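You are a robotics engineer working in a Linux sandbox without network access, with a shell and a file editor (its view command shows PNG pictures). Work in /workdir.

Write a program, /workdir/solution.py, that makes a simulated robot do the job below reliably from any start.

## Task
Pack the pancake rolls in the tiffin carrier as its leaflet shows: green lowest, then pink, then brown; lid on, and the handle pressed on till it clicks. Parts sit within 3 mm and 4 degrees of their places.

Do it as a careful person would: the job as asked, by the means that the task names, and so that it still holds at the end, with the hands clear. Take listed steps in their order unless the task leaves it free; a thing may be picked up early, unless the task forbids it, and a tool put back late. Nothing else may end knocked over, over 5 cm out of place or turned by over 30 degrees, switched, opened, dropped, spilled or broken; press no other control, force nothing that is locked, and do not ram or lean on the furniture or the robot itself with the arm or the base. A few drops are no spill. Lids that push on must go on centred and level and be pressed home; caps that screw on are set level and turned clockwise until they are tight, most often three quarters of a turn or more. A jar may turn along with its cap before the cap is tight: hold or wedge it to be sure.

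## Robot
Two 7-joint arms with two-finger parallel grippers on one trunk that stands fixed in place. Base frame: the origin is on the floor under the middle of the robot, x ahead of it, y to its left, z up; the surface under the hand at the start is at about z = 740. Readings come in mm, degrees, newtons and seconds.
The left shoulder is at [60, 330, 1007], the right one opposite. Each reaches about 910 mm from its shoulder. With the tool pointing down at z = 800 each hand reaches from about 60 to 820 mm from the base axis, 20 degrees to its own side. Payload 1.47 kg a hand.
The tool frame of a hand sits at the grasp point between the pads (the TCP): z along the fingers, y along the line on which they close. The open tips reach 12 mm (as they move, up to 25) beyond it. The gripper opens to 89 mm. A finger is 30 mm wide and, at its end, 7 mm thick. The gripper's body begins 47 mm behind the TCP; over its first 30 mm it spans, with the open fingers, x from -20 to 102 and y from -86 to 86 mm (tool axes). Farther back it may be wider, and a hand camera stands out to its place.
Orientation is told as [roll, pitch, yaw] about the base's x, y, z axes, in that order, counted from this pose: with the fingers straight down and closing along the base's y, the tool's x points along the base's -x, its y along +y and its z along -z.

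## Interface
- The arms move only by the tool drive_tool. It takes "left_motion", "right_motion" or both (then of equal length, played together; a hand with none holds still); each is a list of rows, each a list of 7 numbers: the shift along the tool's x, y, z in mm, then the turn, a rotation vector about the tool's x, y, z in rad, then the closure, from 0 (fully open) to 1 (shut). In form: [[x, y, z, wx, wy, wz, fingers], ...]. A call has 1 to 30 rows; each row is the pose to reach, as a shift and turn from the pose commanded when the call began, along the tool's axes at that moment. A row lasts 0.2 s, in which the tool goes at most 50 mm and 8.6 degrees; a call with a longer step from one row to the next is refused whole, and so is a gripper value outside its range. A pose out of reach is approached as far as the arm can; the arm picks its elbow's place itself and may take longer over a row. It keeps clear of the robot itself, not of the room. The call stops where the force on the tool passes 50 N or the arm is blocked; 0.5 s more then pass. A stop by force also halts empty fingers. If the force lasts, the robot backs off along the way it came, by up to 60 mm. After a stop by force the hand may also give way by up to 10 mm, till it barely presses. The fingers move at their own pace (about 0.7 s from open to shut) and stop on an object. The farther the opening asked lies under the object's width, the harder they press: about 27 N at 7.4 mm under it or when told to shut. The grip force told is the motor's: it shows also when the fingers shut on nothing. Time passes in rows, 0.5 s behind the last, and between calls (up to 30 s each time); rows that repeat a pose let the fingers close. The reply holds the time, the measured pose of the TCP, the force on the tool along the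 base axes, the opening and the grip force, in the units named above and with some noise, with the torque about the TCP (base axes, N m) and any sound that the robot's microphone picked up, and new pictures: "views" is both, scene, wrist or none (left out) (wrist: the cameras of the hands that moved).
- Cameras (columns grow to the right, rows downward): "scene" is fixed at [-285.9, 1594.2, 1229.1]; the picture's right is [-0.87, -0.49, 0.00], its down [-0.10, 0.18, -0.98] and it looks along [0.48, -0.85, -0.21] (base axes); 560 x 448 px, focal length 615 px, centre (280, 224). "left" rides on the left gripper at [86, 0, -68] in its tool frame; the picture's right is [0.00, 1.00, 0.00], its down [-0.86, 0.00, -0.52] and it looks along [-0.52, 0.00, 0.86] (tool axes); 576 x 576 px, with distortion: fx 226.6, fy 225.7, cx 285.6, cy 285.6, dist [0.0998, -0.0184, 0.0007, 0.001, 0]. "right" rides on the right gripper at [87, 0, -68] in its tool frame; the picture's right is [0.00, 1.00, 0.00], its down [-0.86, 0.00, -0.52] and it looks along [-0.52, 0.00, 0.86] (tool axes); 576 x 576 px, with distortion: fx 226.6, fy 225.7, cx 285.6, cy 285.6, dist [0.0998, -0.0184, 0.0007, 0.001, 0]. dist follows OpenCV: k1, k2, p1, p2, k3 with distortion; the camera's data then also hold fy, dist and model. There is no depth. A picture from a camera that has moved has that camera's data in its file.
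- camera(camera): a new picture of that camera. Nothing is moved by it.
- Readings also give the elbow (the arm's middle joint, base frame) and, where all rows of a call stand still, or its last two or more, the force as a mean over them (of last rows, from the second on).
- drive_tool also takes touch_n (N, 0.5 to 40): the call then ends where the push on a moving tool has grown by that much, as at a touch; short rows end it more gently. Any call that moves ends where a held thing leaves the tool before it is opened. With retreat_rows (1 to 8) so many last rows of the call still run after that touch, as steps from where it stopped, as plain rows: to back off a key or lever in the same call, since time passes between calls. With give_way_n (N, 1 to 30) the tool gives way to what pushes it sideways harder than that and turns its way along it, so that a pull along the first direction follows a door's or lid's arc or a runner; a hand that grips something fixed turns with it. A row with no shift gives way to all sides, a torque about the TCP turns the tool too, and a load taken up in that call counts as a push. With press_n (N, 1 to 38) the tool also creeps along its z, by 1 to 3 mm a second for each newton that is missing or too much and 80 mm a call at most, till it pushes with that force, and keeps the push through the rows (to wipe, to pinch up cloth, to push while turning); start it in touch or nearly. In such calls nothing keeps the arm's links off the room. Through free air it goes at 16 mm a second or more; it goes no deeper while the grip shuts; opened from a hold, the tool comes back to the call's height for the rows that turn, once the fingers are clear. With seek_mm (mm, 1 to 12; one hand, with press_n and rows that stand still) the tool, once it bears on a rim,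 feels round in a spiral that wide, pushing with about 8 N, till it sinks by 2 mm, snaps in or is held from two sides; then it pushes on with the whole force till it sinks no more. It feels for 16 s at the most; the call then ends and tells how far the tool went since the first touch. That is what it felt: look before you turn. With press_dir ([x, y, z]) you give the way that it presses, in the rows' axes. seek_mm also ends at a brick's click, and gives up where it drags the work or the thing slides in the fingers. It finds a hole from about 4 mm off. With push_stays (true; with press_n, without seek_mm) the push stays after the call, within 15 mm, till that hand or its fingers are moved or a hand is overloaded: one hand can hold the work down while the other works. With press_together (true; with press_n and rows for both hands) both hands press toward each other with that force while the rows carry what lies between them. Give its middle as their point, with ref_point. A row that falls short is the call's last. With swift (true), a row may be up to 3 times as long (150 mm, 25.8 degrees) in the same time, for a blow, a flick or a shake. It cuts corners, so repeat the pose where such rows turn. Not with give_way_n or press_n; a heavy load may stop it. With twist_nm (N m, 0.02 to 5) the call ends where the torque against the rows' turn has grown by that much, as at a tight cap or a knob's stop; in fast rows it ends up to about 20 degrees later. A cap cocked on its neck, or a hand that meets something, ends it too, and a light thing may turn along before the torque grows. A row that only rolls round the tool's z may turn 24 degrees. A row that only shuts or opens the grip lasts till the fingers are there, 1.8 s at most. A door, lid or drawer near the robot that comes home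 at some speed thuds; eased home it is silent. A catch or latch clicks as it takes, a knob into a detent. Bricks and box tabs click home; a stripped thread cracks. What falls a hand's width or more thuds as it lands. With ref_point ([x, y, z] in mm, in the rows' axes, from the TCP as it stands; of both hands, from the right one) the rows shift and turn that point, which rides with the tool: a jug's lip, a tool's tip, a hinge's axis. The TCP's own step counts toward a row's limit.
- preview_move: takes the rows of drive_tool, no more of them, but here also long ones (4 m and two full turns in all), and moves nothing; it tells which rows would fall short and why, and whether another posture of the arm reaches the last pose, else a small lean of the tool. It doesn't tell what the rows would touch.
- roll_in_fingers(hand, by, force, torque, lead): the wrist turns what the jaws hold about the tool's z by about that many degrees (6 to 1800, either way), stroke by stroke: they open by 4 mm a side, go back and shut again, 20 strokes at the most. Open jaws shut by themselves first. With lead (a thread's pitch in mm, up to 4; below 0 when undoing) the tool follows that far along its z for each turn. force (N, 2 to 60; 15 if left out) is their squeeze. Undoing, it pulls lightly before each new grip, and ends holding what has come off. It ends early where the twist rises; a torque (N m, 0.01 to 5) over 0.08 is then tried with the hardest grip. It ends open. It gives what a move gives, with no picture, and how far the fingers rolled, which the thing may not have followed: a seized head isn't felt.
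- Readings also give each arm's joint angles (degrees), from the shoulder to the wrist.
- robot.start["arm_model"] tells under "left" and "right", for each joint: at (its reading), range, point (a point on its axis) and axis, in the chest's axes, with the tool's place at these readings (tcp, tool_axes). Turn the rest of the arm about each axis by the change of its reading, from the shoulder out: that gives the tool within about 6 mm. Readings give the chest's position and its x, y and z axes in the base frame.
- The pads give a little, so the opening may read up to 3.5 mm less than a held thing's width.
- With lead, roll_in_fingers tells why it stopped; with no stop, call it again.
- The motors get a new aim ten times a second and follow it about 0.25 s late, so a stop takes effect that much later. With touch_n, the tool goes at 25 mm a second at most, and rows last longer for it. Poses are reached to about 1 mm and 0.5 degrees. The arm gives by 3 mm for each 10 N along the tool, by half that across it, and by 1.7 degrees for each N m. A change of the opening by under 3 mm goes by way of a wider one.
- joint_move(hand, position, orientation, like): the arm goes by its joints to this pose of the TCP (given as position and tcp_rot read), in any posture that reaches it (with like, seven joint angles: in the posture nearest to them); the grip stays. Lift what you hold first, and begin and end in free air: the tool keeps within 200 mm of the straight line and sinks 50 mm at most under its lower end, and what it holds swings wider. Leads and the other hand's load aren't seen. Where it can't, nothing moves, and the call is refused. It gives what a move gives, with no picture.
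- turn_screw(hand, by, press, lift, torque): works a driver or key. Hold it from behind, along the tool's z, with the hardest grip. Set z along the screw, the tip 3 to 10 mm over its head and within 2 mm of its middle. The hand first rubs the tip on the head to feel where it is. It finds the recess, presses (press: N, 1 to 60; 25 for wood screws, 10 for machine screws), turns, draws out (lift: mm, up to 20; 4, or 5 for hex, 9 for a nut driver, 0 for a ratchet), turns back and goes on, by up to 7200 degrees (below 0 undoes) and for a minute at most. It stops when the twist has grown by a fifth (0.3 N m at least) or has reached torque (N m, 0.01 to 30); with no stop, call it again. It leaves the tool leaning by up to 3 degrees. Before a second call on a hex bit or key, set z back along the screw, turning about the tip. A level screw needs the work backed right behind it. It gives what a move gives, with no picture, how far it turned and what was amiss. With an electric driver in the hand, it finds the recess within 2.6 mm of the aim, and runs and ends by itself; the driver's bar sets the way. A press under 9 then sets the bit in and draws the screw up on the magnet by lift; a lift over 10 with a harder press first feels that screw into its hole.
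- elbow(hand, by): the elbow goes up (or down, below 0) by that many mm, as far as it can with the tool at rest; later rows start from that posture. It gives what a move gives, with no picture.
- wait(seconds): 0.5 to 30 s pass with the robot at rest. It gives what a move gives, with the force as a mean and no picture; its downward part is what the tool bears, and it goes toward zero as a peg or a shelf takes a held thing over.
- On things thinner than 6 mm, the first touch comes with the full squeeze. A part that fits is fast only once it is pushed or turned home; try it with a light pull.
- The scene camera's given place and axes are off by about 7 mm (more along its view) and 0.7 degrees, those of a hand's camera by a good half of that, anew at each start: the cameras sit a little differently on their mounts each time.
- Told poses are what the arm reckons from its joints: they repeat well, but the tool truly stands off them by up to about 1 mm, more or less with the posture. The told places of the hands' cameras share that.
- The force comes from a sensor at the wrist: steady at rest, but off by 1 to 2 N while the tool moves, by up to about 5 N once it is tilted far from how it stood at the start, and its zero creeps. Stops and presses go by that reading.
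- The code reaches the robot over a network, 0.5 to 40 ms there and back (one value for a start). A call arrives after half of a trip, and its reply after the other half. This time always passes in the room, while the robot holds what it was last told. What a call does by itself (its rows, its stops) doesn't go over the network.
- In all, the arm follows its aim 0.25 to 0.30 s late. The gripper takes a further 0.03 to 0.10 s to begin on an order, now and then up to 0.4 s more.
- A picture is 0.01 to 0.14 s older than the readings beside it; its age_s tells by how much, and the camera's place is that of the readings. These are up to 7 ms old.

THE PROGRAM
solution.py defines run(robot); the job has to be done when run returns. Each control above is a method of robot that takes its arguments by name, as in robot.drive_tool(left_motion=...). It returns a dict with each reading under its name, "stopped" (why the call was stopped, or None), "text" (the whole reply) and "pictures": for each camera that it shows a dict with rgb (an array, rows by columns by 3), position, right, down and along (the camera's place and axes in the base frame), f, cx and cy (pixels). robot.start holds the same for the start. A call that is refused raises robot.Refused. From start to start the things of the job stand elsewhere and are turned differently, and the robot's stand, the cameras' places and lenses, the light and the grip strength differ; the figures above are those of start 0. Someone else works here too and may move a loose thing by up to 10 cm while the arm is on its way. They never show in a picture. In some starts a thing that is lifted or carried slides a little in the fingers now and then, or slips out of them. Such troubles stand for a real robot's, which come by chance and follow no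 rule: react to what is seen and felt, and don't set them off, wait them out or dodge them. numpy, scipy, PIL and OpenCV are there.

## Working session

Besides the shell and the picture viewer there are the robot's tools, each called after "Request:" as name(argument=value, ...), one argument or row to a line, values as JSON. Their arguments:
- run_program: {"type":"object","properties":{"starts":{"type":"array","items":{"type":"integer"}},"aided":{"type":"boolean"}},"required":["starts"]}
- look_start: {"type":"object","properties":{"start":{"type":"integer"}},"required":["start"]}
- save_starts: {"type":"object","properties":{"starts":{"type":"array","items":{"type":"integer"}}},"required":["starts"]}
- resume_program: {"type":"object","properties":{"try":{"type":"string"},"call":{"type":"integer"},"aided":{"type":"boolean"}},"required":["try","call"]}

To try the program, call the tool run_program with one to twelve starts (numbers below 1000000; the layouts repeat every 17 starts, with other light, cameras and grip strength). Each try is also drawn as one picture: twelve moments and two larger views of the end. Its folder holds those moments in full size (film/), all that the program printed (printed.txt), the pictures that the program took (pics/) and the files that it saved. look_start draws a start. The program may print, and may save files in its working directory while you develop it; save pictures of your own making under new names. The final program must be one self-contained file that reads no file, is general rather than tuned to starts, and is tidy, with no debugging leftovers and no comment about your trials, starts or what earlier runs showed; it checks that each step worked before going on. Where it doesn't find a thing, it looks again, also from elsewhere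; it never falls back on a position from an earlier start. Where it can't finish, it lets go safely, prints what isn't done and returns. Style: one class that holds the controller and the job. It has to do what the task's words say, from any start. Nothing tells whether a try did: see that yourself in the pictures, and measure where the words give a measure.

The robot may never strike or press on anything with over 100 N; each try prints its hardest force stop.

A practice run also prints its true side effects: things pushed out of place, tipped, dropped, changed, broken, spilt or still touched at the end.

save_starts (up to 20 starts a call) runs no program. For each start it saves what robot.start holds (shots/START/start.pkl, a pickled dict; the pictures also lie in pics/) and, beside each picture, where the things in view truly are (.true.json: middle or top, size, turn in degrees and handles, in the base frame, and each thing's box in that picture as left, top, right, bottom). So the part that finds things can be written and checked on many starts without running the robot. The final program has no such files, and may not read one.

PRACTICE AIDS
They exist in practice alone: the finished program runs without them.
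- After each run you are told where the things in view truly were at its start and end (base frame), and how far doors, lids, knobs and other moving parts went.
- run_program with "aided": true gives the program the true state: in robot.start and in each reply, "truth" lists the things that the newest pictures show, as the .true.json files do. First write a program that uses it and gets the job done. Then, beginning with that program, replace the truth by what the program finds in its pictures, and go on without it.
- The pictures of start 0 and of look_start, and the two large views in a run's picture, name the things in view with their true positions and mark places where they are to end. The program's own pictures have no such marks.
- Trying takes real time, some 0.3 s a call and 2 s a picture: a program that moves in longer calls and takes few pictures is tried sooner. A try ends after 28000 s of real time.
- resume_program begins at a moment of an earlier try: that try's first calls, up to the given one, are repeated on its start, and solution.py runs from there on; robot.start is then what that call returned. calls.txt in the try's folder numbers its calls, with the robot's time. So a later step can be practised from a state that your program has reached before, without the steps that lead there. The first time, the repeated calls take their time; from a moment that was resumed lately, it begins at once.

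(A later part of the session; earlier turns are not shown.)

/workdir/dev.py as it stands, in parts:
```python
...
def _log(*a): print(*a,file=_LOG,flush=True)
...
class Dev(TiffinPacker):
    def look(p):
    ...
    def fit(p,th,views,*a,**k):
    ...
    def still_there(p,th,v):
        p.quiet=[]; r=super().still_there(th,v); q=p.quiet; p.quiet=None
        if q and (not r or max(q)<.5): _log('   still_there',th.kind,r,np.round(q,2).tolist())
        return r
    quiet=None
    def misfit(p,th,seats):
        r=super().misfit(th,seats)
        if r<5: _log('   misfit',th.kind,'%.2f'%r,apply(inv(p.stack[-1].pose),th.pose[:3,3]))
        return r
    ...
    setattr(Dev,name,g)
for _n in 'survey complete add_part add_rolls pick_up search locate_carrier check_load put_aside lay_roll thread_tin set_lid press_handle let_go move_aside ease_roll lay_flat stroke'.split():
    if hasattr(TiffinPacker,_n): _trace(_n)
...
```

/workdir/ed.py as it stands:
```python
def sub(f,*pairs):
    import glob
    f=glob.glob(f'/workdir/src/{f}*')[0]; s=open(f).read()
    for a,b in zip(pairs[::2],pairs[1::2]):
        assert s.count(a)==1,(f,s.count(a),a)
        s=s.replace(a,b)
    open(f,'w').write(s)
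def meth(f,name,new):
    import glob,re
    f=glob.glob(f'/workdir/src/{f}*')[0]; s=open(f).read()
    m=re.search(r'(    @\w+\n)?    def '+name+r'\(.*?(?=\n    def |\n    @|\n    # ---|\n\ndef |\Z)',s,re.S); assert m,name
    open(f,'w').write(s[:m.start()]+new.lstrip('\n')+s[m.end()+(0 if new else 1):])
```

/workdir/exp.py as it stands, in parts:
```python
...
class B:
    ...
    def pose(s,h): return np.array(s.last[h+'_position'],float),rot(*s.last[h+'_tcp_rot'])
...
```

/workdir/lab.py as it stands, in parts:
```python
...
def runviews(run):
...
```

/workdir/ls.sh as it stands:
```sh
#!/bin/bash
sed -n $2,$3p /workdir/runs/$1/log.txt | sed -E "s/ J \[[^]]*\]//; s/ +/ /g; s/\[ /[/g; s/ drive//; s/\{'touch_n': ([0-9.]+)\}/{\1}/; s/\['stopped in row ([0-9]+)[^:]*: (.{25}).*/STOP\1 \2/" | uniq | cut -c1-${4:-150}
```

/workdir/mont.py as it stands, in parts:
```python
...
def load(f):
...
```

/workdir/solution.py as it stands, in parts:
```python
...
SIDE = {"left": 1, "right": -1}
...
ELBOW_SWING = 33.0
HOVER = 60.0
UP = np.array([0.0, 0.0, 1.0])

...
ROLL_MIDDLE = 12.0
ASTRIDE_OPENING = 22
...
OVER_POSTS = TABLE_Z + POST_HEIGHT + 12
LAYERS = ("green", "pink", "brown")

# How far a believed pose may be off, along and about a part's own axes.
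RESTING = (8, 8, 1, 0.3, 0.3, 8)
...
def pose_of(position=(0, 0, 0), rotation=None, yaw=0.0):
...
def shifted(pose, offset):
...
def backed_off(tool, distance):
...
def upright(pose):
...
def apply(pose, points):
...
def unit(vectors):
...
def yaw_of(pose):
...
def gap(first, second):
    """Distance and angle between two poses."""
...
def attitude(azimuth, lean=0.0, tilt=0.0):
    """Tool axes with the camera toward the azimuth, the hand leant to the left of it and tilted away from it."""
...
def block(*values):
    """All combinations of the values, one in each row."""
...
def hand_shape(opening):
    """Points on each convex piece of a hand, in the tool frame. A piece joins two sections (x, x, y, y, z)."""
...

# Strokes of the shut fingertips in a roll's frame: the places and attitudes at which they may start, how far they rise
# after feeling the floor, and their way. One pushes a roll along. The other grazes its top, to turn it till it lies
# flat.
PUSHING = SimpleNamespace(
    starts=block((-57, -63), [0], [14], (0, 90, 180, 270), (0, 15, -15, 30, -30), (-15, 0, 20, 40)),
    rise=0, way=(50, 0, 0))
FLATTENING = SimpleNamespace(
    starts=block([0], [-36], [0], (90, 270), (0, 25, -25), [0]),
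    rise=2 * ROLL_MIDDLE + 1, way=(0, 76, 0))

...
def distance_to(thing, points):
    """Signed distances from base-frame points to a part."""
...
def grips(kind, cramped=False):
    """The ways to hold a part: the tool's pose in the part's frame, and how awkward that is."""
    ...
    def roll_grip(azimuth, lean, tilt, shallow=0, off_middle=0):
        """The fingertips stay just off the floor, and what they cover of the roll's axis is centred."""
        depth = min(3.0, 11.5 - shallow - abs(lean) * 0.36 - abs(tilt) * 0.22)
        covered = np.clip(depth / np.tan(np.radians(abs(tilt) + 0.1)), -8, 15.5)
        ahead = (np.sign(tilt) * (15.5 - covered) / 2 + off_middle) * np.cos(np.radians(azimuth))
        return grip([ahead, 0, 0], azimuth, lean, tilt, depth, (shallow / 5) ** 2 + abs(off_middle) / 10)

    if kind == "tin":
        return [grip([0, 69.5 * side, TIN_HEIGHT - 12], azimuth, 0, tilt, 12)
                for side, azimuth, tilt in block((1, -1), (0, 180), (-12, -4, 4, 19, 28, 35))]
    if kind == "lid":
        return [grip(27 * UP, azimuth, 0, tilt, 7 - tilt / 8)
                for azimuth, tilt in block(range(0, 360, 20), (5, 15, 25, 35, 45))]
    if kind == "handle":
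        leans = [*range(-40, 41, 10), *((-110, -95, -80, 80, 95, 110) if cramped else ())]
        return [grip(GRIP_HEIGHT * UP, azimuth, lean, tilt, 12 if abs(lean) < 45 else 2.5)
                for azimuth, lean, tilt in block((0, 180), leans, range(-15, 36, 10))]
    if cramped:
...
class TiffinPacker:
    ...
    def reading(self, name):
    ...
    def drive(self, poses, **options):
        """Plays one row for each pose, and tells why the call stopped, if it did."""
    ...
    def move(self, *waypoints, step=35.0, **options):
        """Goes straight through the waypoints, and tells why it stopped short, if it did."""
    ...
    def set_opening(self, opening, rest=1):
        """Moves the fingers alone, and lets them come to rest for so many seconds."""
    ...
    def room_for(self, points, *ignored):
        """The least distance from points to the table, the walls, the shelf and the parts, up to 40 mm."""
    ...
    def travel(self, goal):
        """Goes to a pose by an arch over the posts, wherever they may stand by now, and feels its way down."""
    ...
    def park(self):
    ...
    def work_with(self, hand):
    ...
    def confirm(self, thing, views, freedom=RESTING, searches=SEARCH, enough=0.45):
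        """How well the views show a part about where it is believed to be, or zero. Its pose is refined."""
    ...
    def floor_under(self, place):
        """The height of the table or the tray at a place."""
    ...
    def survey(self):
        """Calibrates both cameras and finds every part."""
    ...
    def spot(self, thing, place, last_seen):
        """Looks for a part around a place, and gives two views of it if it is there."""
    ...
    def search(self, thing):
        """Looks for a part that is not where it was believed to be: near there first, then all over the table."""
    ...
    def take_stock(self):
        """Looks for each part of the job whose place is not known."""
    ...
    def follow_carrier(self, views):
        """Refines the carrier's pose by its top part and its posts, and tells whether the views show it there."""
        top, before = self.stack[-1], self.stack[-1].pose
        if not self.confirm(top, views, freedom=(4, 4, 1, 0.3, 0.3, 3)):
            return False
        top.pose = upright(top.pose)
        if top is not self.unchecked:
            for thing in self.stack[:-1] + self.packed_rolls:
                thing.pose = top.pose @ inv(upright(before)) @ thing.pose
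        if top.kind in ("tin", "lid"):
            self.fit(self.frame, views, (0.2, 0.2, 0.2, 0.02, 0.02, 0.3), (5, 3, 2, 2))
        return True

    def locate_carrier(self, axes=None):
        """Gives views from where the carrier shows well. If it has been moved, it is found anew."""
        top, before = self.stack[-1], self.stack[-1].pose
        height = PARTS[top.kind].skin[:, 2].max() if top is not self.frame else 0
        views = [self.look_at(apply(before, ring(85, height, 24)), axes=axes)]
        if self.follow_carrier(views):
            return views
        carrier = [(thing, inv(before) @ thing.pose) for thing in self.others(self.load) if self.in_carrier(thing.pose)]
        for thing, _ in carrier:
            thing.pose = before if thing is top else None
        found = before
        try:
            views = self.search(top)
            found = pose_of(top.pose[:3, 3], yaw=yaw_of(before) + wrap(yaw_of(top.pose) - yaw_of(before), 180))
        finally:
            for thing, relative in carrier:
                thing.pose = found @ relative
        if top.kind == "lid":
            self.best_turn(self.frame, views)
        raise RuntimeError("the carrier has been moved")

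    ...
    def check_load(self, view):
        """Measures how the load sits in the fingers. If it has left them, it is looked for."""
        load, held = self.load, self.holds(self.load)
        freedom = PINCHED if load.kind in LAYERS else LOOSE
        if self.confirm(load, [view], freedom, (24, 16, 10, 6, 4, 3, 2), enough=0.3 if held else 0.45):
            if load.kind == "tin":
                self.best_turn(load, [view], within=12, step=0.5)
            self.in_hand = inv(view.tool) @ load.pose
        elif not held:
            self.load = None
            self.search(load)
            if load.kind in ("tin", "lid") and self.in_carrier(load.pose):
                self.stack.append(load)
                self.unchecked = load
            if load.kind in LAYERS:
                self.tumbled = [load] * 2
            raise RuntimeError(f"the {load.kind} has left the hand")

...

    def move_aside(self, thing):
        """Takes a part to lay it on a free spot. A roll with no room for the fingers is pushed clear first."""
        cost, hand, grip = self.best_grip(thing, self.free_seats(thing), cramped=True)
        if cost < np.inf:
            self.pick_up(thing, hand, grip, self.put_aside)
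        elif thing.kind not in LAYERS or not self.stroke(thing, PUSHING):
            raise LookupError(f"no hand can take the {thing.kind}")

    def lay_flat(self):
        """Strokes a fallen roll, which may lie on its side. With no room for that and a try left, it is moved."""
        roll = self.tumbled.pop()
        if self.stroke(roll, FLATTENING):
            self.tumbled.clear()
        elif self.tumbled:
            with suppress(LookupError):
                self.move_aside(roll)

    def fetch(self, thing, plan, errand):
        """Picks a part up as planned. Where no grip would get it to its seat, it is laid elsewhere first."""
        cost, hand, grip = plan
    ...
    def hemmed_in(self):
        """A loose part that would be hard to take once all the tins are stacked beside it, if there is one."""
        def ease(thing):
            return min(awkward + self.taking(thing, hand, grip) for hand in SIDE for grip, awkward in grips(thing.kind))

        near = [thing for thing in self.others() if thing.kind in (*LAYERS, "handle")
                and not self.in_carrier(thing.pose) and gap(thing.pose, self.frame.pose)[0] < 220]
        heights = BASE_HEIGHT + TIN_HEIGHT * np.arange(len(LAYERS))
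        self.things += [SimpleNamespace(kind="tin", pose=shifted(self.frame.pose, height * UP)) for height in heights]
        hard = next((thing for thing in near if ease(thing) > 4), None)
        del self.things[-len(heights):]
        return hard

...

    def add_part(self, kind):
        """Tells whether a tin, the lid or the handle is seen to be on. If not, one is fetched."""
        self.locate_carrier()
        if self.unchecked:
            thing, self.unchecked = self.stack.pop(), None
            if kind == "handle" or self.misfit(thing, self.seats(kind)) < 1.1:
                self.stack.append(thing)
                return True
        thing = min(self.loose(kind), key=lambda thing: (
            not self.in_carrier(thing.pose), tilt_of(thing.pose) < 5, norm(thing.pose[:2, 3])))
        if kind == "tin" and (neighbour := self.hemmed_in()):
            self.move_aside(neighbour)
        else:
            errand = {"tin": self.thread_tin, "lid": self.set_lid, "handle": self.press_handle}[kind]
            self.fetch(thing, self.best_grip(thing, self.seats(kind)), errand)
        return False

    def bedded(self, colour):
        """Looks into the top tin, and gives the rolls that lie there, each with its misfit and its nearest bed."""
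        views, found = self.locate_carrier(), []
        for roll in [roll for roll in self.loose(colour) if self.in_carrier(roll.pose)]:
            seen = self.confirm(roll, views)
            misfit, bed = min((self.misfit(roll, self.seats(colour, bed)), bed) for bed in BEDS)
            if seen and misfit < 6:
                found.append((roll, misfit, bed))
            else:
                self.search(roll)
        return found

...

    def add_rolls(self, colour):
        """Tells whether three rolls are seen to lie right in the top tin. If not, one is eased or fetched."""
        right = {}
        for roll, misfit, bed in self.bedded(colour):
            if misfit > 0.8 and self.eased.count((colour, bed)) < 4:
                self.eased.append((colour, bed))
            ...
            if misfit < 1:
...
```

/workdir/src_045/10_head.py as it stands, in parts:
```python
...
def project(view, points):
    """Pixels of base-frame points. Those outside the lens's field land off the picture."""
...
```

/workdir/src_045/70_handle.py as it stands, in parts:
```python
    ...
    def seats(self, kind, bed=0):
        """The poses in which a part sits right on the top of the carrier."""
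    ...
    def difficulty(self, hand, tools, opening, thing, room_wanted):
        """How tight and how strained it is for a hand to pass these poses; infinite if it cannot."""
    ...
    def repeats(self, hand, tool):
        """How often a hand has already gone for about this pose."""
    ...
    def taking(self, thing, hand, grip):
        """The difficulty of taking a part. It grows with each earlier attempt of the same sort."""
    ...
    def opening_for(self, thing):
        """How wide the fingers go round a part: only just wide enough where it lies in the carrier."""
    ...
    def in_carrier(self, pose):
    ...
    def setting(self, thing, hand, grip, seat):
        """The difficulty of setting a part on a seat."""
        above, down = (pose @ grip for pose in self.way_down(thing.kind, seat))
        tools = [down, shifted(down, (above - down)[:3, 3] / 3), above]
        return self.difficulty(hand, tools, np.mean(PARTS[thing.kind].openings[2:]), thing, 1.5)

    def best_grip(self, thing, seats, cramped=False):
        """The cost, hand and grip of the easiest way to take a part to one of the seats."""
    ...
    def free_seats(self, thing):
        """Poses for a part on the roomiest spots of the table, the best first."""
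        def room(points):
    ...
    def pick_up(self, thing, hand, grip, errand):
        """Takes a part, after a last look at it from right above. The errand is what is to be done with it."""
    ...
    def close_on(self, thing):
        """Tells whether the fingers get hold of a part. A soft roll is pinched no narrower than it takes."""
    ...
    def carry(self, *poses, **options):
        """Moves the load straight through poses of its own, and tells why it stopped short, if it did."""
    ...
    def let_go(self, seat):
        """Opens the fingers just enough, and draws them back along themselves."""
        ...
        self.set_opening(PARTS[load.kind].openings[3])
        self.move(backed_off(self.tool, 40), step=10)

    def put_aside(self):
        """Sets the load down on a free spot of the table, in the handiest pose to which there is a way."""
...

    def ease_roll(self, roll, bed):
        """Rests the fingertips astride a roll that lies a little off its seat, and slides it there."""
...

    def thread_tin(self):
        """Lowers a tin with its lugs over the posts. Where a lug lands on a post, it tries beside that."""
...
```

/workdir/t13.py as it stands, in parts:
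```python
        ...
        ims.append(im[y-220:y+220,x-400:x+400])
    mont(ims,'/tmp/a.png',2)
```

```bash
cd /workdir && cat > e1.py <<'E'
from ed import *
sub('60','''            self.fit(self.frame, views, (0.2, 0.2, 0.2, 0.02, 0.02, 0.3), (5, 3, 2, 2))
''','''            self.confirm(self.frame, views, (3, 3, 0.2, 0.02, 0.02, 1), (7, 5, 3, 2, 2), enough=0.35)
''','''    def locate_carrier(self''','''    def drift(self):
        """How far the carrier's top part is off the frame's axis."""
        return (self.stack[-1].pose - self.frame.pose)[:3, 3] * [1, 1, 0]

    def locate_carrier(self''')
sub('20','''azimuth, 0, tilt, 12)
''','''azimuth, 0, tilt, 12, 0.3 * (tilt < 10))
''','''# Strokes of the shut fingertips in a roll's frame: the places and attitudes at which they may start, how far they rise
# after feeling the floor, and their way. One pushes a roll along. The other grazes its top, to turn it till it lies
# flat.
''','''# Strokes of the shut fingertips in a roll's frame: the places and attitudes at which they may start, how far they rise
# from there, and their way. One pushes a roll along, and the other rolls it over.
''','''FLATTENING = SimpleNamespace(
    starts=block([0], [-36], [0], (90, 270), (0, 25, -25), [0]),
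    rise=2 * ROLL_MIDDLE + 1, way=(0, 76, 0))''','''ROLLING = SimpleNamespace(
    starts=block([0], [-36], [0], (90, 270), (0, 25, -25), [0]),
    rise=2 * ROLL_MIDDLE, way=(0, 72, 0))''')
sub('10','''LAYERS = ("green", "pink", "brown")
''','''LAYERS = ("green", "pink", "brown")
DRIFT_ALLOWED = {"tin": 1.4, "lid": 2.2}
''')
sub('70','''        tools = [down, shifted(down, (above - down)[:3, 3] / 3), above]
''','''        tools = [down, shifted(down, (above - down)[:3, 3] / 3), above, backed_off(down, RETREAT)]
''','''        self.move(backed_off(self.tool, 40), step=10)''','''        self.move(backed_off(self.tool, RETREAT), step=10)''')
sub('10','HOVER = 60.0\n','HOVER, RETREAT = 60.0, 40.0\n')
meth('70','best_grip','''
    def takes(self, thing, cramped=False):
        """The cost, hand and grip of each way to take a part, the easiest first."""
        ways = itertools.product(SIDE, grips(thing.kind, cramped or self.in_carrier(thing.pose)))
        return sorted([(awkward + self.taking(thing, hand, grip), hand, grip) for hand, (grip, awkward) in ways],
                      key=lambda take: take[0])

    def best_grip(self, thing, seats, cramped=False):
        """The cost, hand and grip of the easiest way to take a part to one of the seats."""
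        best = (np.inf, None, None)
        for cost, hand, grip in self.takes(thing, cramped):
            if cost >= best[0]:
                break
            cost += min(self.setting(thing, hand, grip, seat) for seat in seats)
            if cost < best[0]:
                best = (cost, hand, grip)
        return best
''')
sub('80','''        def ease(thing):
            return min(awkward + self.taking(thing, hand, grip) for hand in SIDE for grip, awkward in grips(thing.kind))

''','','if ease(thing) > 4','if self.takes(thing)[0][0] > 4')
import re
s=open('src/70_handle.py').read()
a=s.index('    def ease_roll'); b=s.index('    def thread_tin')
open('src/70_handle.py','w').write(s[:a]+s[b:])
open('src/75_adjust.py','w').write('''
    # ---------------------------------------------------------------- putting parts right

    def hover(self, hand, tool, opening, thing):
        """Brings a hand to just behind a pose, and tells whether the part that it is after is still there."""
        self.work_with(hand)
        self.opening[hand] = opening
        self.travel(backed_off(tool, HOVER))
        return self.still_there(thing, self.look())

    def feel(self, tool, force):
        """Goes to a pose and on down in small steps. Tells whether the force at rest grows so much on the way down."""
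        pushes = []
        for down in () if self.move(tool, step=3, touch_n=2.5) else np.arange(0, 10, 0.6):
            self.drive([shifted(tool, -down * UP)] * 3)
            pushes.append(self.reading("ft_force")[2])
            if pushes[-1] - pushes[0] > force:
                return True
        return False

    def centre_top(self):
        """Shifts the top tin or the lid, within its play, onto the frame's axis."""
        top = self.stack[-1]
        cost, hand, grip = self.takes(top)[0]
        if cost == np.inf:
            raise RuntimeError(f"no hand gets at the {top.kind}")
        tool, seat = top.pose @ grip, shifted(top.pose, -self.drift())
        self.attempts[hand].append(tool)
        if not self.hover(hand, tool, self.opening_for(top), top):
            raise RuntimeError("the carrier has been moved")
        if not self.move(tool, step=5, touch_n=3) and self.close_on(top):
            self.load, self.in_hand = top, inv(grip)
            self.carry(shifted(top.pose, 2 * UP), shifted(seat, 2 * UP), seat, step=1, touch_n=4)
            self.let_go(seat)
        self.move(backed_off(tool, HOVER), step=10)

    def ease_roll(self, roll, bed):
        """Rests the fingertips astride a roll that lies a little off its seat, and slides it there."""
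        def just_over(grip):
            fingers = np.vstack(hand_shape(ASTRIDE_OPENING).fingers)
            tools = (backed_off(roll.pose @ grip, distance) for distance in np.arange(0, HOVER, 0.5))
            return next(shifted(tool, UP) for tool in tools if distance_to(roll, apply(tool, fingers)).min() > 0)

        def cost(way):
            hand, tool = way
            tools = [shifted(tool, -4 * UP), slide @ tool, backed_off(tool, 20), backed_off(tool, HOVER)]
            return 2 * norm(tool[:2, 2]) + self.difficulty(hand, tools, self.opening_for(roll), roll, 2.0)

        seat = min(self.seats(roll.kind, bed), key=lambda seat: gap(seat, roll.pose)[1])
        slide = shifted(seat, (roll.pose - seat)[2, 3] * UP - self.drift() / 2) @ inv(upright(roll.pose))
        hand, tool = way = min(itertools.product(SIDE, [just_over(grip) for grip, _ in grips(roll.kind)]), key=cost)
        if cost(way) == np.inf:
            raise RuntimeError(f"no hand gets at the {roll.kind}")
        if not self.hover(hand, tool, ASTRIDE_OPENING, roll):
            raise RuntimeError("the carrier has been moved")
        if self.feel(tool, force=2):
            self.move(slide @ self.tool, step=0.6)
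        self.set_opening(self.opening_for(roll))
        self.move(shifted(self.tool, 4 * UP), backed_off(tool, HOVER), step=10)

    def begin_stroke(self, roll, strokes):
        """Brings the shut fingertips behind the handiest of the strokes. Gives its start and way, if one has room."""
        def plan(hand, sign, x, y, z, azimuth, lean, tilt):
            axes = attitude(yaw_of(ground) + azimuth, lean, tilt)
            tips = np.vstack(hand_shape(0).fingers[:2]) @ axes.T
            first = pose_of(apply(ground, [x * sign, y * sign, z]) - [*tips.mean(axis=0)[:2], tips[:, 2].min()], axes)
            way = ground[:3, :3] @ strokes.way * sign
            cost = self.difficulty(hand, [first, backed_off(first, HOVER)], 0, None, 2.0)
            if cost == np.inf or self.room_for(np.vstack([core + unit(way) * far for far in (12, 30)]), *rolls) < 7:
                return np.inf, hand, first, way
            tools = [shifted(first, strokes.rise * UP + way * share) for share in (0.33, 0.67, 1)]
            cost += self.difficulty(hand, tools, 0, roll, 3.0) + self.repeats(hand, first) + 2 * norm(axes[:2, 2])
            return cost + 3 * unit(way) @ unit((self.frame.pose - ground)[:3, 3]), hand, first, way

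        ground = pose_of(np.r_[roll.pose[:2, 3], self.floor_under(roll.pose[:3, 3])], yaw=yaw_of(roll.pose))
        core = apply(ground, block(range(-24, 25, 8), [0], [ROLL_MIDDLE]))
        rolls = [thing for thing in self.things if thing.kind in LAYERS]
        plans = [plan(hand, sign, *start) for hand in SIDE for sign in (1, -1) for start in strokes.starts]
        cost, hand, first, way = min(plans, key=lambda plan: plan[0])
        if cost == np.inf:
            return None
        self.attempts[hand].append(first)
        if not self.hover(hand, first, 0, roll):
            self.search(roll)
            raise RuntimeError(f"the {roll.kind} has been moved")
        return first, way

    def push_along(self, roll, first, way):
        if not self.move(first, step=5, touch_n=3):
            self.move(shifted(first, way), step=3, touch_n=5)
        self.move(shifted(self.tool, 30 * UP), step=10)
        self.search(roll)

    def roll_over(self, roll, first, way):
        """Feels a roll's height, and tells whether it lies flat. If not, it is rolled on under the fingertips.

        On its side it is a little higher than flat and needs a quarter turn. On an edge it is highest and needs half that.
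        """
        level = 2 * ROLL_MIDDLE + self.floor_under(roll.pose[:3, 3]) - self.floor_under(first[:3, 3])
        excess = np.inf
        if self.feel(shifted(first, (2 * ROLL_MIDDLE + 3 - level) * UP), force=1):
            flat = shifted(self.tool, level * UP + 29 * unit(way))
            self.move(shifted(self.tool, (level + 8) * UP), step=10)
            if self.feel(shifted(flat, 6 * UP), force=1):
                excess = (self.tool - flat)[2, 3]
                self.note(excess)
                if excess > 0.5 or self.force_way:
                    self.move(shifted(self.tool, unit(way) * (self.force_way or (20 if excess > 2.3 else 42))), step=1,
                              press_n=2, press_dir=(-self.tool[2, :3]).tolist())
        self.move(shifted(self.tool, 30 * UP), step=10)
        self.search(roll)
        return excess <= 0.5
''')
meth('80','move_aside','''
    def move_aside(self, thing):
        """Takes a part to lay it on a free spot. A roll with no room for the fingers is pushed clear first."""
        cost, hand, grip = self.best_grip(thing, self.free_seats(thing), cramped=True)
        if cost < np.inf:
            self.pick_up(thing, hand, grip, self.put_aside)
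        elif thing.kind in LAYERS and (stroke := self.begin_stroke(thing, PUSHING)):
            self.push_along(thing, *stroke)
        else:
            raise LookupError(f"no hand can take the {thing.kind}")
''')
meth('80','lay_flat','''
    def lay_flat(self):
        """Sees to it that a fallen roll lies flat. With no room for that and a try left, it is moved."""
        roll = self.tumbled.pop()
        stroke = self.begin_stroke(roll, ROLLING)
        if stroke and self.roll_over(roll, *stroke):
            self.tumbled.clear()
        elif self.tumbled and not stroke:
            with suppress(LookupError):
                self.move_aside(roll)
''')
sub('60','self.tumbled = [load] * 2','self.tumbled = [load] * 4')
sub('80','''    def add_part(self, kind):''','''    def add_part(self, kind):''','''        self.locate_carrier()
        if self.unchecked:''','''        if self.unchecked:''','''    def bedded(self, colour):
        """Looks into the top tin, and gives the rolls that lie there, each with its misfit and its nearest bed."""
        views, found = self.locate_carrier(), []
''','''    def bedded(self, colour, views):
        """The rolls that views show in the top tin, each with its misfit and its nearest bed."""
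        found = []
''','def add_rolls(self, colour):','def add_rolls(self, colour, views):','''in self.bedded(colour):
            if misfit > 0.8 and''','''in self.bedded(colour, views):
            centred = [shifted(seat, -self.drift()) for seat in self.seats(colour, bed)]
            if max(misfit, self.misfit(roll, centred)) > 0.8 and''')
meth('80','complete','''
    def advance(self, kind):
        """Looks at the carrier, and tells whether a step of the leaflet is done. If not, its next piece is begun."""
        views, top, level = self.locate_carrier(), self.stack[-1], len(self.stack)
        if not self.unchecked and norm(self.drift()) > DRIFT_ALLOWED.get(top.kind, np.inf) and self.eased.count(level) < 5:
            self.eased.append(level)
            self.centre_top()
            return False
        return self.add_rolls(kind, views) if kind in LAYERS else self.add_part(kind)

    def complete(self, kind):
        """Works at one step of the leaflet till it is seen to be done."""
        for _ in range(40):
            try:
                self.take_stock()
                if self.load:
                    errand = self.errands.pop() if self.errands else self.put_aside
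                    errand()
                elif self.tumbled:
                    self.lay_flat()
                elif self.advance(kind):
                    return
            except (RuntimeError, self.robot.Refused) as mishap:
                print(f"Once more: {mishap}.")
        raise LookupError("too many attempts went wrong")
''')
E
python3 e1.py && sed -i "s/ease_roll lay_flat stroke'/ease_roll lay_flat begin_stroke roll_over push_along centre_top'/" dev.py && python3 - <<'E'
s=open('/workdir/dev.py').read()
s=s.replace("    quiet=None\n","    quiet=None\n    force_way=0\n    def note(p,*a): _log('   NOTE',*a,p.reading('ft_force'),[(t['centre'],t.get('tilt')) for t in p.robot.truth if 'roll' in t['name'] and norm((t['centre']-p.tool[:3,3])[:2])<35])\n    def centre_log(p): _log('   drift',apply(inv(p.frame.pose),p.stack[-1].pose[:3,3]))\n")
s=s.replace("    def misfit(p,th,seats):","    def follow_carrier(p,views):\n        r=super().follow_carrier(views); p.centre_log(); return r\n    def misfit(p,th,seats):")
open('/workdir/dev.py','w').write(s)
E
cat > x5.py <<'E'

def _pack(p):
    p.survey()
    roll=min([t for t in p.things if t.kind in LAYERS],key=lambda t:p.takes(t)[0][0])
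    for _ in range(4):
        try:
            p.move_aside(roll); p.put_aside(); break
        except RuntimeError: pass
    for w in (0,42,0,0,20,0,0,0):
        p.force_way=w
        try:
            st=p.begin_stroke(roll,ROLLING)
            if st: p.roll_over(roll,*st)
            else: p.move_aside(roll); p.put_aside()
        except RuntimeError: pass
    p.park()
Dev.pack=_pack
E
cat src/*.py dev.py x5.py > solution.py && python3 -c "import solution"
```

```text
(no output)
```

Request:
run_program(
  starts=[3,9,50,60],
  aided=true,
)

```text
start 3: the program ran to its end; ended at 594 s after 379 calls; force stops 0; side effects: none; picture: runs/046_start3/film.png
truly, at the start (base frame, mm): carrier frame middle [614.0, 63.0, 830.0], turned -8.0 degrees; enamel tin middle [543.0, 280.0, 766.0], turned -135.0 degrees; green pancake roll middle [449.0, 105.0, 752.0], turned -123.0 degrees; green pancake roll middle [390.0, -179.0, 752.0], turned -52.0 degrees; green pancake roll middle [363.0, -354.0, 752.0], turned -145.0 degrees; enamel tin middle [543.0, 460.0, 766.0], turned -135.0 degrees; pink pancake roll middle [399.0, 11.0, 752.0], turned -156.0 degrees; pink pancake roll middle [706.0, -447.0, 752.0], turned 160.0 degrees; pink pancake roll middle [520.0, -130.0, 756.0], turned -121.0 degrees; enamel tin middle [717.0, 280.0, 766.0], turned -135.0 degrees; brown pancake roll middle [518.0, -220.0, 756.0], turned -1.0 degrees; brown pancake roll middle [622.0, -106.0, 756.0], turned -99.0 degrees; brown pancake roll middle [564.0, -313.0, 756.0], turned -87.0 degrees; enamel lid middle [717.0, 460.0, 762.0], turned -90.0 degrees; carrier handle middle [735.0, -227.0, 778.0], turned 77.0 degrees; white parts tray middle [618.0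, -220.0, 746.0], turned -90.0 degrees
truly, at the end (base frame, mm): carrier frame middle [614.0, 63.0, 830.0], turned -8.0 degrees; enamel tin middle [543.0, 280.0, 766.0], turned -135.0 degrees; green pancake roll middle [449.0, 105.0, 752.0], turned -123.0 degrees; green pancake roll middle [390.0, -179.0, 752.0], turned -52.0 degrees; green pancake roll middle [363.0, -354.0, 752.0], turned -145.0 degrees; enamel tin middle [543.0, 460.0, 766.0], turned -135.0 degrees; pink pancake roll middle [399.0, 11.0, 752.0], turned -156.0 degrees; pink pancake roll middle [354.0, -75.0, 752.0], turned -99.0 degrees; pink pancake roll middle [520.0, -130.0, 756.0], turned -121.0 degrees; enamel tin middle [717.0, 280.0, 766.0], turned -135.0 degrees; brown pancake roll middle [518.0, -220.0, 756.0], turned -1.0 degrees; brown pancake roll middle [622.0, -106.0, 756.0], turned -99.0 degrees; brown pancake roll middle [564.0, -313.0, 756.0], turned -87.0 degrees; enamel lid middle [717.0, 460.0, 762.0], turned -90.0 degrees; carrier handle middle [735.0, -227.0, 778.0], turned 77.0 degrees; red parts tray middle [630.0, 370.0, 746.0], turned -90.0 degrees

start 9: the program ran to its end; ended at 635 s after 414 calls; force stops 0; side effects: none; picture: runs/046_start9/film.png
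truly, at the start (base frame, mm): carrier frame middle [680.0, 54.0, 830.0], turned -19.0 degrees; enamel tin middle [543.0, 280.0, 766.0], turned -135.0 degrees; green pancake roll middle [505.0, -298.0, 756.0], turned -97.0 degrees; green pancake roll middle [382.0, -154.0, 752.0], turned 89.0 degrees; green pancake roll middle [645.0, -207.0, 756.0], turned 154.0 degrees; enamel tin middle [543.0, 460.0, 766.0], turned -135.0 degrees; pink pancake roll middle [518.0, -163.0, 756.0], turned -2.0 degrees; pink pancake roll middle [351.0, -252.0, 752.0], turned -120.0 degrees; pink pancake roll middle [579.0, -467.0, 752.0], turned 44.0 degrees; enamel tin middle [717.0, 280.0, 766.0], turned -135.0 degrees; brown pancake roll middle [423.0, -68.0, 752.0], turned -17.0 degrees; brown pancake roll middle [578.0, -320.0, 756.0], turned 111.0 degrees; brown pancake roll middle [697.0, -311.0, 756.0], turned -156.0 degrees; enamel lid middle [717.0, 460.0, 762.0], turned -90.0 degrees; carrier handle middle [730.0, -171.0, 778.0], turned -93.0 degrees; white parts tray middle [618.0, -220.0, 746.0], turned -90.0 degrees
truly, at the end (base frame, mm): carrier frame middle [680.0, 54.0, 830.0], turned -19.0 degrees; enamel tin middle [543.0, 280.0, 766.0], turned -135.0 degrees; green pancake roll middle [505.0, -298.0, 756.0], turned -97.0 degrees; green pancake roll middle [382.0, -154.0, 752.0], turned 89.0 degrees; green pancake roll middle [424.0, 62.0, 752.0], turned -109.0 degrees; enamel tin middle [543.0, 460.0, 766.0], turned -135.0 degrees; pink pancake roll middle [518.0, -163.0, 756.0], turned -2.0 degrees; pink pancake roll middle [351.0, -252.0, 752.0], turned -120.0 degrees; pink pancake roll middle [579.0, -467.0, 752.0], turned 44.0 degrees; enamel tin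 middle [717.0, 280.0, 766.0], turned -135.0 degrees; brown pancake roll middle [423.0, -68.0, 752.0], turned -17.0 degrees; brown pancake roll middle [578.0, -320.0, 756.0], turned 111.0 degrees; brown pancake roll middle [697.0, -311.0, 756.0], turned -156.0 degrees; enamel lid middle [717.0, 460.0, 762.0], turned -90.0 degrees; carrier handle middle [730.0, -171.0, 778.0], turned -93.0 degrees; red parts tray middle [630.0, 370.0, 746.0], turned -90.0 degrees

start 50: the program ran to its end; ended at 643 s after 419 calls; force stops 0; side effects: none; picture: runs/046_start50/film.png
truly, at the start (base frame, mm): carrier frame middle [744.0, 51.0, 830.0], turned 179.0 degrees; enamel tin middle [581.0, 270.0, 766.0], turned -129.0 degrees; green pancake roll middle [504.0, 90.0, 752.0], turned 104.0 degrees; green pancake roll middle [563.0, 5.0, 752.0], turned -23.0 degrees; green pancake roll middle [671.0, -155.0, 756.0], turned -174.0 degrees; enamel tin middle [564.0, 449.0, 766.0], turned -129.0 degrees; pink pancake roll middle [568.0, -163.0, 756.0], turned -2.0 degrees; pink pancake roll middle [570.0, -291.0, 756.0], turned 91.0 degrees; pink pancake roll middle [700.0, -244.0, 756.0], turned -159.0 degrees; enamel tin middle [755.0, 287.0, 766.0], turned -129.0 degrees; brown pancake roll middle [710.0, -321.0, 756.0], turned -59.0 degrees; brown pancake roll middle [467.0, -161.0, 752.0], turned 102.0 degrees; brown pancake roll middle [585.0, -441.0, 752.0], turned -148.0 degrees; enamel lid middle [737.0, 466.0, 762.0], turned -84.0 degrees; carrier handle middle [778.0, -220.0, 778.0], turned -90.0 degrees; white parts tray middle [668.0, -220.0, 746.0], turned -90.0 degrees
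truly, at the end (base frame, mm): carrier frame middle [744.0, 51.0, 830.0], turned 179.0 degrees; enamel tin middle [581.0, 270.0, 766.0], turned -129.0 degrees; green pancake roll middle [504.0, 90.0, 752.0], turned 104.0 degrees; green pancake roll middle [364.0, -11.0, 752.0], turned -91.0 degrees; green pancake roll middle [671.0, -155.0, 756.0], turned -174.0 degrees; enamel tin middle [564.0, 449.0, 766.0], turned -129.0 degrees; pink pancake roll middle [568.0, -163.0, 756.0], turned -2.0 degrees; pink pancake roll middle [570.0, -291.0, 756.0], turned 91.0 degrees; pink pancake roll middle [700.0, -244.0, 756.0], turned -159.0 degrees; enamel tin middle [755.0, 287.0, 766.0], turned -129.0 degrees; brown pancake roll middle [710.0, -321.0, 756.0], turned -59.0 degrees; brown pancake roll middle [467.0, -161.0, 752.0], turned 102.0 degrees; brown pancake roll middle [585.0, -441.0, 752.0], turned -148.0 degrees; enamel lid middle [737.0, 466.0, 762.0], turned -84.0 degrees; carrier handle middle [778.0, -220.0, 778.0], turned -90.0 degrees; red parts tray middle [659.0, 368.0, 746.0], turned -84.0 degrees

start 60: the program ran to its end; ended at 598 s after 389 calls; force stops 0; side effects: none; picture: runs/046_start60/film.png
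truly, at the start (base frame, mm): carrier frame middle [680.0, 54.0, 830.0], turned -19.0 degrees; enamel tin middle [543.0, 280.0, 766.0], turned -135.0 degrees; green pancake roll middle [505.0, -298.0, 756.0], turned -97.0 degrees; green pancake roll middle [382.0, -154.0, 752.0], turned 89.0 degrees; green pancake roll middle [645.0, -207.0, 756.0], turned 154.0 degrees; enamel tin middle [543.0, 460.0, 766.0], turned -135.0 degrees; pink pancake roll middle [518.0, -163.0, 756.0], turned -2.0 degrees; pink pancake roll middle [351.0, -252.0, 752.0], turned -120.0 degrees; pink pancake roll middle [579.0, -467.0, 752.0], turned 44.0 degrees; enamel tin middle [717.0, 280.0, 766.0], turned -135.0 degrees; brown pancake roll middle [423.0, -68.0, 752.0], turned -17.0 degrees; brown pancake roll middle [578.0, -320.0, 756.0], turned 111.0 degrees; brown pancake roll middle [697.0, -311.0, 756.0], turned -156.0 degrees; enamel lid middle [717.0, 460.0, 762.0], turned -90.0 degrees; carrier handle middle [730.0, -171.0, 778.0], turned -93.0 degrees; white parts tray middle [618.0, -220.0, 746.0], turned -90.0 degrees
truly, at the end (base frame, mm): carrier frame middle [680.0, 54.0, 830.0], turned -19.0 degrees; enamel tin middle [543.0, 280.0, 766.0], turned -135.0 degrees; green pancake roll middle [505.0, -298.0, 756.0], turned -97.0 degrees; green pancake roll middle [382.0, -154.0, 752.0], turned 89.0 degrees; green pancake roll middle [645.0, -207.0, 756.0], turned 154.0 degrees; enamel tin middle [543.0, 460.0, 766.0], turned -135.0 degrees; pink pancake roll middle [446.0, 134.0, 752.0], turned 69.0 degrees; pink pancake roll middle [351.0, -252.0, 752.0], turned -120.0 degrees; pink pancake roll middle [579.0, -467.0, 752.0], turned 44.0 degrees; enamel tin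 middle [717.0, 280.0, 766.0], turned -135.0 degrees; brown pancake roll middle [423.0, -68.0, 752.0], turned -17.0 degrees; brown pancake roll middle [578.0, -320.0, 756.0], turned 111.0 degrees; brown pancake roll middle [697.0, -311.0, 756.0], turned -156.0 degrees; enamel lid middle [717.0, 460.0, 762.0], turned -90.0 degrees; carrier handle middle [730.0, -171.0, 778.0], turned -94.0 degrees; red parts tray middle [630.0, 370.0, 746.0], turned -90.0 degrees
```

```bash
cd /workdir && for r in 3 9 50 60; do echo == $r; grep "NOTE\|press_n\|^!!" runs/046_start$r/log.txt | sed -E "s/ J \[[^]]*\]//; s/ +/ /g; s/\{'press[^}]*\}/P/" | cut -c1-200; done; n=$(grep -n "> roll_over" runs/046_start3/log.txt | sed -n 2p | cut -d: -f1); ./ls.sh 046_start3 $n $((n+32)) 100
```

```text
== 3
 NOTE -0.39999999999997726 [-0.5, -0.1, 2.3] [([390.0, -80.0, 752.0], 0)]
 NOTE -0.6000000000000227 [-0.3, 0.5, 1.3] [([390.0, -80.0, 752.0], 0)]
 #162 t278 drive l 30 P [369.6 -77.8 785.9] [ -0.3 0.3 170.9] F [ 0.3 -0.2 2.3] w 0.0 17.7 
 #163 t281 drive l 14 P [355.5 -75. 786. ] [ -0.4 0.3 170.9] F [-0.3 0.1 2.3] w 0.0 17.0 
 NOTE -1.0 [-0.5, -0.2, 2.4] [([363.0, -77.0, 752.0], 0)]
 NOTE -1.5 [-0.6, 0.3, 1.7] [([363.0, -77.0, 752.0], 0)]
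 NOTE -1.6000000000000227 [-0.3, 0.6, 1.6] [([364.0, -77.0, 752.0], 0)]
 #285 t464 drive r 21 P [354.4 -64.5 786.3] [ 24.8 0.3 170.4] F [-0.1 -0.1 1.6] w 0.0 18.8 
!! begin_stroke RuntimeError('the hand was stopped on its way')
 NOTE -0.3000000000000682 [-0.2, 0.2, 1.7] [([354.0, -75.0, 752.0], 0)]
 NOTE -1.3999999999999773 [-0.5, 0.3, 2.7] [([354.0, -75.0, 752.0], 0)]
== 9
 NOTE -1.099999999999909 [-0.2, 0.2, 1.1] [([459.0, 49.0, 752.0], 0)]
 NOTE -1.3999999999999773 [-0.9, 0.9, 1.6] [([459.0, 49.0, 752.0], 0)]
 #165 t277 drive r 30 P [440. 56.7 786.2] [ 0. 0.5 161. ] F [0.2 0.6 1.7] w 0.0 18.8 
 #166 t280 drive r 13 P [429.2 61.3 786.6] [ 0. 0.4 161. ] F [0. 0.6 1.4] w 0.0 18.5 
 NOTE -1.5 [-0.4, -0.1, 1.3] [([434.0, 60.0, 752.0], 0)]
 NOTE -0.6000000000000227 [-0.7, 0.1, 1.6] [([434.0, 60.0, 752.0], 0)]
 NOTE -0.39999999999997726 [-0.2, -0.2, 1.1] [([434.0, 60.0, 752.0], 0)]
 #286 t456 drive l 21 P [425.2 72.7 786.4] [ 25. 0.1 161.9] F [-0.2 0.2 2. ] w 0.0 20.2 
 NOTE -1.7999999999999545 [0.1, 0.2, 1.9] [([423.0, 62.0, 752.0], 0)]
 NOTE -0.6999999999999318 [-0.7, 0.7, 2.4] [([424.0, 62.0, 752.0], 0)]
 NOTE -0.2999999999999545 [0.1, -0.1, 1.2] [([424.0, 62.0, 752.0], 0)]
== 50
 NOTE -1.2999999999999545 [0.1, -0.2, 1.3] [([411.0, -11.0, 752.0], 0)]
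 NOTE -1.2000000000000455 [-0.4, -0.2, 2.0] [([410.0, -11.0, 752.0], 0)]
 #163 t275 drive r 30 P [388. -11.5 786.2] [ 0.1 0.1 178.4] F [0.5 0.3 2.2] w 0.0 22.4 
 #164 t278 drive r 13 P [375.7 -11. 786.3] [ 0.4 -0.3 178.4] F [ 0.2 -0.1 1.7] w 0.0 22.2 
 NOTE -0.39999999999997726 [0.1, 0.1, 1.2] [([377.0, -10.0, 752.0], 0)]
 NOTE -0.8999999999999773 [-0.4, 0.0, 1.8] [([377.0, -10.0, 752.0], 0)]
 NOTE 0.1999999999999318 [-0.8, 0.6, 1.2] [([377.0, -10.0, 752.0], 0)]
 #286 t459 drive l 21 P [365. 0.1 785.6] [ 25.2 0.2 178.5] F [0. 0.6 1.9] w 0.0 22.6 
 NOTE -1.2000000000000455 [-0.2, 0.4, 1.3] [([364.0, -11.0, 752.0], 0)]
 NOTE -0.5 [0.1, -0.4, 1.5] [([364.0, -11.0, 752.0], 0)]
 NOTE -0.8999999999999773 [0.2, -0.6, 1.4] [([364.0, -11.0, 752.0], 0)]
== 60
 NOTE -2.0 [-0.6, 0.0, 1.7] [([485.0, 119.0, 752.0], 0)]
 #157 t266 drive l 30 P [460.4 117.1 786.6] [-24.9 0.2 159.9] F [-0.1 0.8 1.4] w 0.0 22.0 
 #158 t269 drive l 13 P [448.5 121. 785.9] [-24.9 0.2 159.9] F [-0.6 1. 2.4] w 0.0 21.9 
 NOTE -0.20000000000004547 [-0.7, 0.1, 1.8] [([458.0, 129.0, 752.0], 0)]
 NOTE -0.7000000000000455 [-0.1, -0.8, 1.8] [([458.0, 129.0, 752.0], 0)]
 NOTE -1.0 [-1.3, 0.6, 1.8] [([459.0, 129.0, 752.0], 0)]
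 #265 t426 drive l 21 P [443. 124.3 785.7] [-24.9 0.1 159.6] F [-1.2 1.3 2.2] w 0.0 21.9 
 NOTE -1.7999999999999545 [-0.9, -0.4, 1.6] [([447.0, 133.0, 752.0], 0)]
 NOTE -1.5 [-0.1, -1.1, 1.3] [([447.0, 133.0, 752.0], 0)]
 NOTE -1.2999999999999545 [-0.7, 0.2, 1.2] [([447.0, 133.0, 752.0], 0)]
> roll_over pink 
 #139 t243 l 20 {2.5} [426.4 -86.9 767.9] [-0.1 0.2 171.1] F [0.3 -0.1 0. ] w 0.0 16.9 
 #140 t244 l 3 [426.1 -86.3 767.9] [0.1 -0.3 171.1] F [0.2 -0.3 0.1] w 0.0 17.0 
 #141 t245 l 3 [425.7 -87.4 766.7] [-0.1 0.2 171.1] F [0.4 0. 0. ] w 0.0 16.9 
 #142 t247 l 3 [426.6 -86.2 766.7] [-0.1 0.2 171.2] F [0.3 -0.2 0.2] w 0.0 17.2 
 #143 t248 l 3 [425.6 -86.4 765.8] [0.1 -0.3 171.2] F [0.2 -0.2 0.3] w 0.0 17.3 
 #144 t249 l 3 [426. -87.4 764.8] [0.1 -0.3 171.2] F [0.1 -0.2 0. ] w 0.0 17.7 
 #145 t250 l 3 [426.3 -86.5 764.1] [-0.1 0.2 171.1] F [0.4 0. 0.6] w 0.0 17.2 
 #146 t251 l 3 [426.3 -86.5 764.1] [-0.1 0.1 171.1] F [0.4 0.1 0.6] w 0.0 16.7 
 #147 t252 l 3 [426.3 -86.5 764.1] [-0.1 0.1 171.1] F [-0.3 0.4 2.8] w 0.0 17.1 
 #148 t254 l 5 [426.4 -86.6 795.4] [-0.1 0.2 171.2] F [0.2 -0.1 0.1] w 0.0 17.4 
 #149 t257 l 11 {2.5} [397.5 -81.5 794.3] [0.2 -0.3 170.7] F [0.1 -0.2 0.1] w 0.0 17.1 
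 #150 t258 l 3 [397.9 -82.5 794. ] [-0.1 0.2 171.2] F [0.4 -0.1 0.2] w 0.0 17.3 
 #151 t259 l 3 [397.4 -81.6 793. ] [-0.1 0.2 171.2] F [0.1 -0.3 0.2] w 0.0 17.7 
 #152 t260 l 3 [397.5 -82.4 793.3] [-0.1 0.2 171.2] F [0.1 0.1 0.2] w 0.0 17.5 
 #153 t262 l 3 [397.6 -82.3 792.2] [-0.1 0.2 171.2] F [0.2 -0.1 0.2] w 0.0 17.7 
 #154 t263 l 3 [397.3 -81.3 792.1] [-0.1 0.2 170.7] F [0.3 -0.1 0.1] w 0.0 16.5 
 #155 t264 l 3 [398.4 -82.6 791.2] [-0.2 -0.1 171.4] F [0.3 -0.1 0.1] w 0.0 16.8 
 #156 t265 l 3 [397. -82. 790.1] [-0.2 -0.1 170.9] F [0.3 -0.2 0.2] w 0.0 17.1 
 #157 t266 l 3 [397.9 -81.6 789.8] [-0.2 -0.1 170.9] F [0.2 -0.3 0.1] w 0.0 17.3 
 #158 t267 l 3 [397.9 -82.6 789. ] [0. 0.5 171.4] F [0. 0. 0.] w 0.0 16.9 
 #159 t269 l 3 [397.5 -81.9 789.3] [0.3 0.1 170.9] F [0.3 -0.2 0.1] w 0.0 17.2 
 #160 t270 l 3 [397.4 -81.9 788.1] [-0.2 -0.1 171.4] F [0.3 -0.3 0.9] w 0.0 16.9 
 #161 t271 l 3 [397.6 -81.7 787.5] [-0.4 0.3 170.9] F [-0.3 0.5 1.3] w 0.0 17.4 
 NOTE -0.6000000000000227 [-0.3, 0.5, 1.3] [([390.0, -80.0, 752.0], 0)]
 #162 t278 l 30 {'press_n': 2, 'press_dir': [-0.005235963831419579, 0.006981164600572738, 0.99996192
 #163 t281 l 14 {'press_n': 2, 'press_dir': [-0.005235963831419579, 0.006981164600572738, 0.99996192
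 #164 t282 l 4 [355.7 -74.6 815.4] [-0.4 0.3 170.9] F [0.2 0. -0.1] w 0.0 17.3 
> search pink 
 #165 t285 l 9 [333.9 -73.1 986.9] [0. 20. 170.8] F [0.2 0.4 0.8] w 0.0 17.1 
 #166 LOOK frame [614.0, 63.0] -8 
 fit pink [166] sup 0.83 [364.2 -76.1 752. ] -99.9 moved 1.3 0.1 err [1.2 0.9 0. ] yaw -0.9 tilt 0.0
 #167 t286 l 4 [247.2 -126.2 967.6] [-0.1 20. 170.9] F [0.3 0.6 1.1] w 0.0 17.6 
```

```bash
cd /workdir && sed -n 50,80p lab.py && cat > t21.py <<'E'
from lab import *
ims=[]
for r,ns in (('045_start60',(311,362,419,257,288)),('045_start50',(220,283,284,285)),('031_start29',(418,)),('042_start40',(332,))):
    R=pickle.load(open('runs/'+r+'/rec.pkl','rb'))
    for i,a in enumerate(R):
        v=a['view']
        c=[t for t in a['truth'] if 'roll' in t['name'] and norm(np.array(t['centre'])-v.tool[:3,3])<100]
        if c and v.opening>30 and (c[0]['tilt']>6 or v.n in ns): print(r,v.n,i,c[0]['name'],c[0]['tilt'],v.opening)
E
python3 t21.py; ls runs/045_start60/pics | head -3
```

```text
    P=np.full(U.shape+(3,),float(w)); P[...,ua]=U; P[...,va]=W
    px=project(v,apply(pose,P)).astype(np.float32)
    im=np.clip(cv2.remap(v.rgb,px,None,cv2.INTER_CUBIC),0,255).astype(np.uint8)
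    for u in range(-200,200,10):
        for q in range(-200,200,10):
            cv2.circle(im,(int((u-ur[0])*k),int((vr[1]-q)*k)),2 if u%50==0 or q%50==0 else 1,(0,0,255) if u and q else (255,255,0),-1)
    return im
def runviews(run):
    d=glob.glob(f'/workdir/runs/{run}')[0]; R=pickle.load(open(d+'/rec.pkl','rb'))
    F=[f for f in sorted(glob.glob(d+'/pics/*.png'),key=lambda f:int(f.split('/')[-1].split('_')[0])) if '/000_' not in f and 'scene' not in f]
    F=F[-len(R):]
    return {r['view'].n:(r,f) for r,f in zip(R,F)}
def at(RV,n,p=None,final=True):
    r,f=RV[n]; p=p or TiffinPacker(SimpleNamespace(start=None)); last=RV[max(RV)][0]
    p.mount=last['mount']; p.table_colour=last['colour']; p.corner=last['corner']
    for th,(k,q) in zip(p.things,r['things']): th.pose=q
    p.load=None if r['load'] is None else p.things[r['load']]
    v=SimpleNamespace(**vars(r['view'])); v.rgb=load(f).astype(np.float32); p.place_camera(v); v.truth=tthings(r['truth']); v.raw=r['truth']; p.hand=v.hand
    return p,v
045_start60 310 59 pink pancake roll 100 36
045_start60 361 72 pink pancake roll 81 36
045_start60 418 83 pink pancake roll 81 36
045_start50 211 40 green pancake roll 100 36
045_start50 236 46 green pancake roll 80 36
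045_start50 296 52 green pancake roll 80 36
031_start29 487 89 brown pancake roll 40 36
042_start40 356 64 pink pancake roll 180 36
000_left.json
000_left.png
000_right.json
```

```bash
cd /workdir && cat > t21.py <<'E'
from lab import *
ims=[]
for r,ns in (('045_start60',(256,287,310,361,418)),('045_start50',(211,236)),('031_start29',(487,)),('042_start40',(356,))):
    RV=runviews(r)
    for n in ns:
        if n not in RV: print('no',n); continue
        a,f=RV[n]; v=SimpleNamespace(**vars(a['view'])); rgb=load(f)
        c=min([t for t in a['truth'] if 'roll' in t['name']],key=lambda t:norm(np.array(t['centre'])-v.tool[:3,3]))
        u,w=project(v,np.array(c['centre'])).astype(int)
        im=cv2.resize(rgb[w-70:w+70,u-60:u+60],None,fx=3,fy=3,interpolation=cv2.INTER_CUBIC).copy()
        cv2.putText(im,str(c['tilt']),(5,25),0,.9,(255,255,0),2); ims.append(im)
while len(ims)%3: ims.append(ims[0]*0)
cv2.imwrite('/tmp/a.png',np.vstack([np.hstack(ims[i:i+3]) for i in range(0,len(ims),3)])[...,::-1])
E
python3 t21.py
```

```text
(no output)
```

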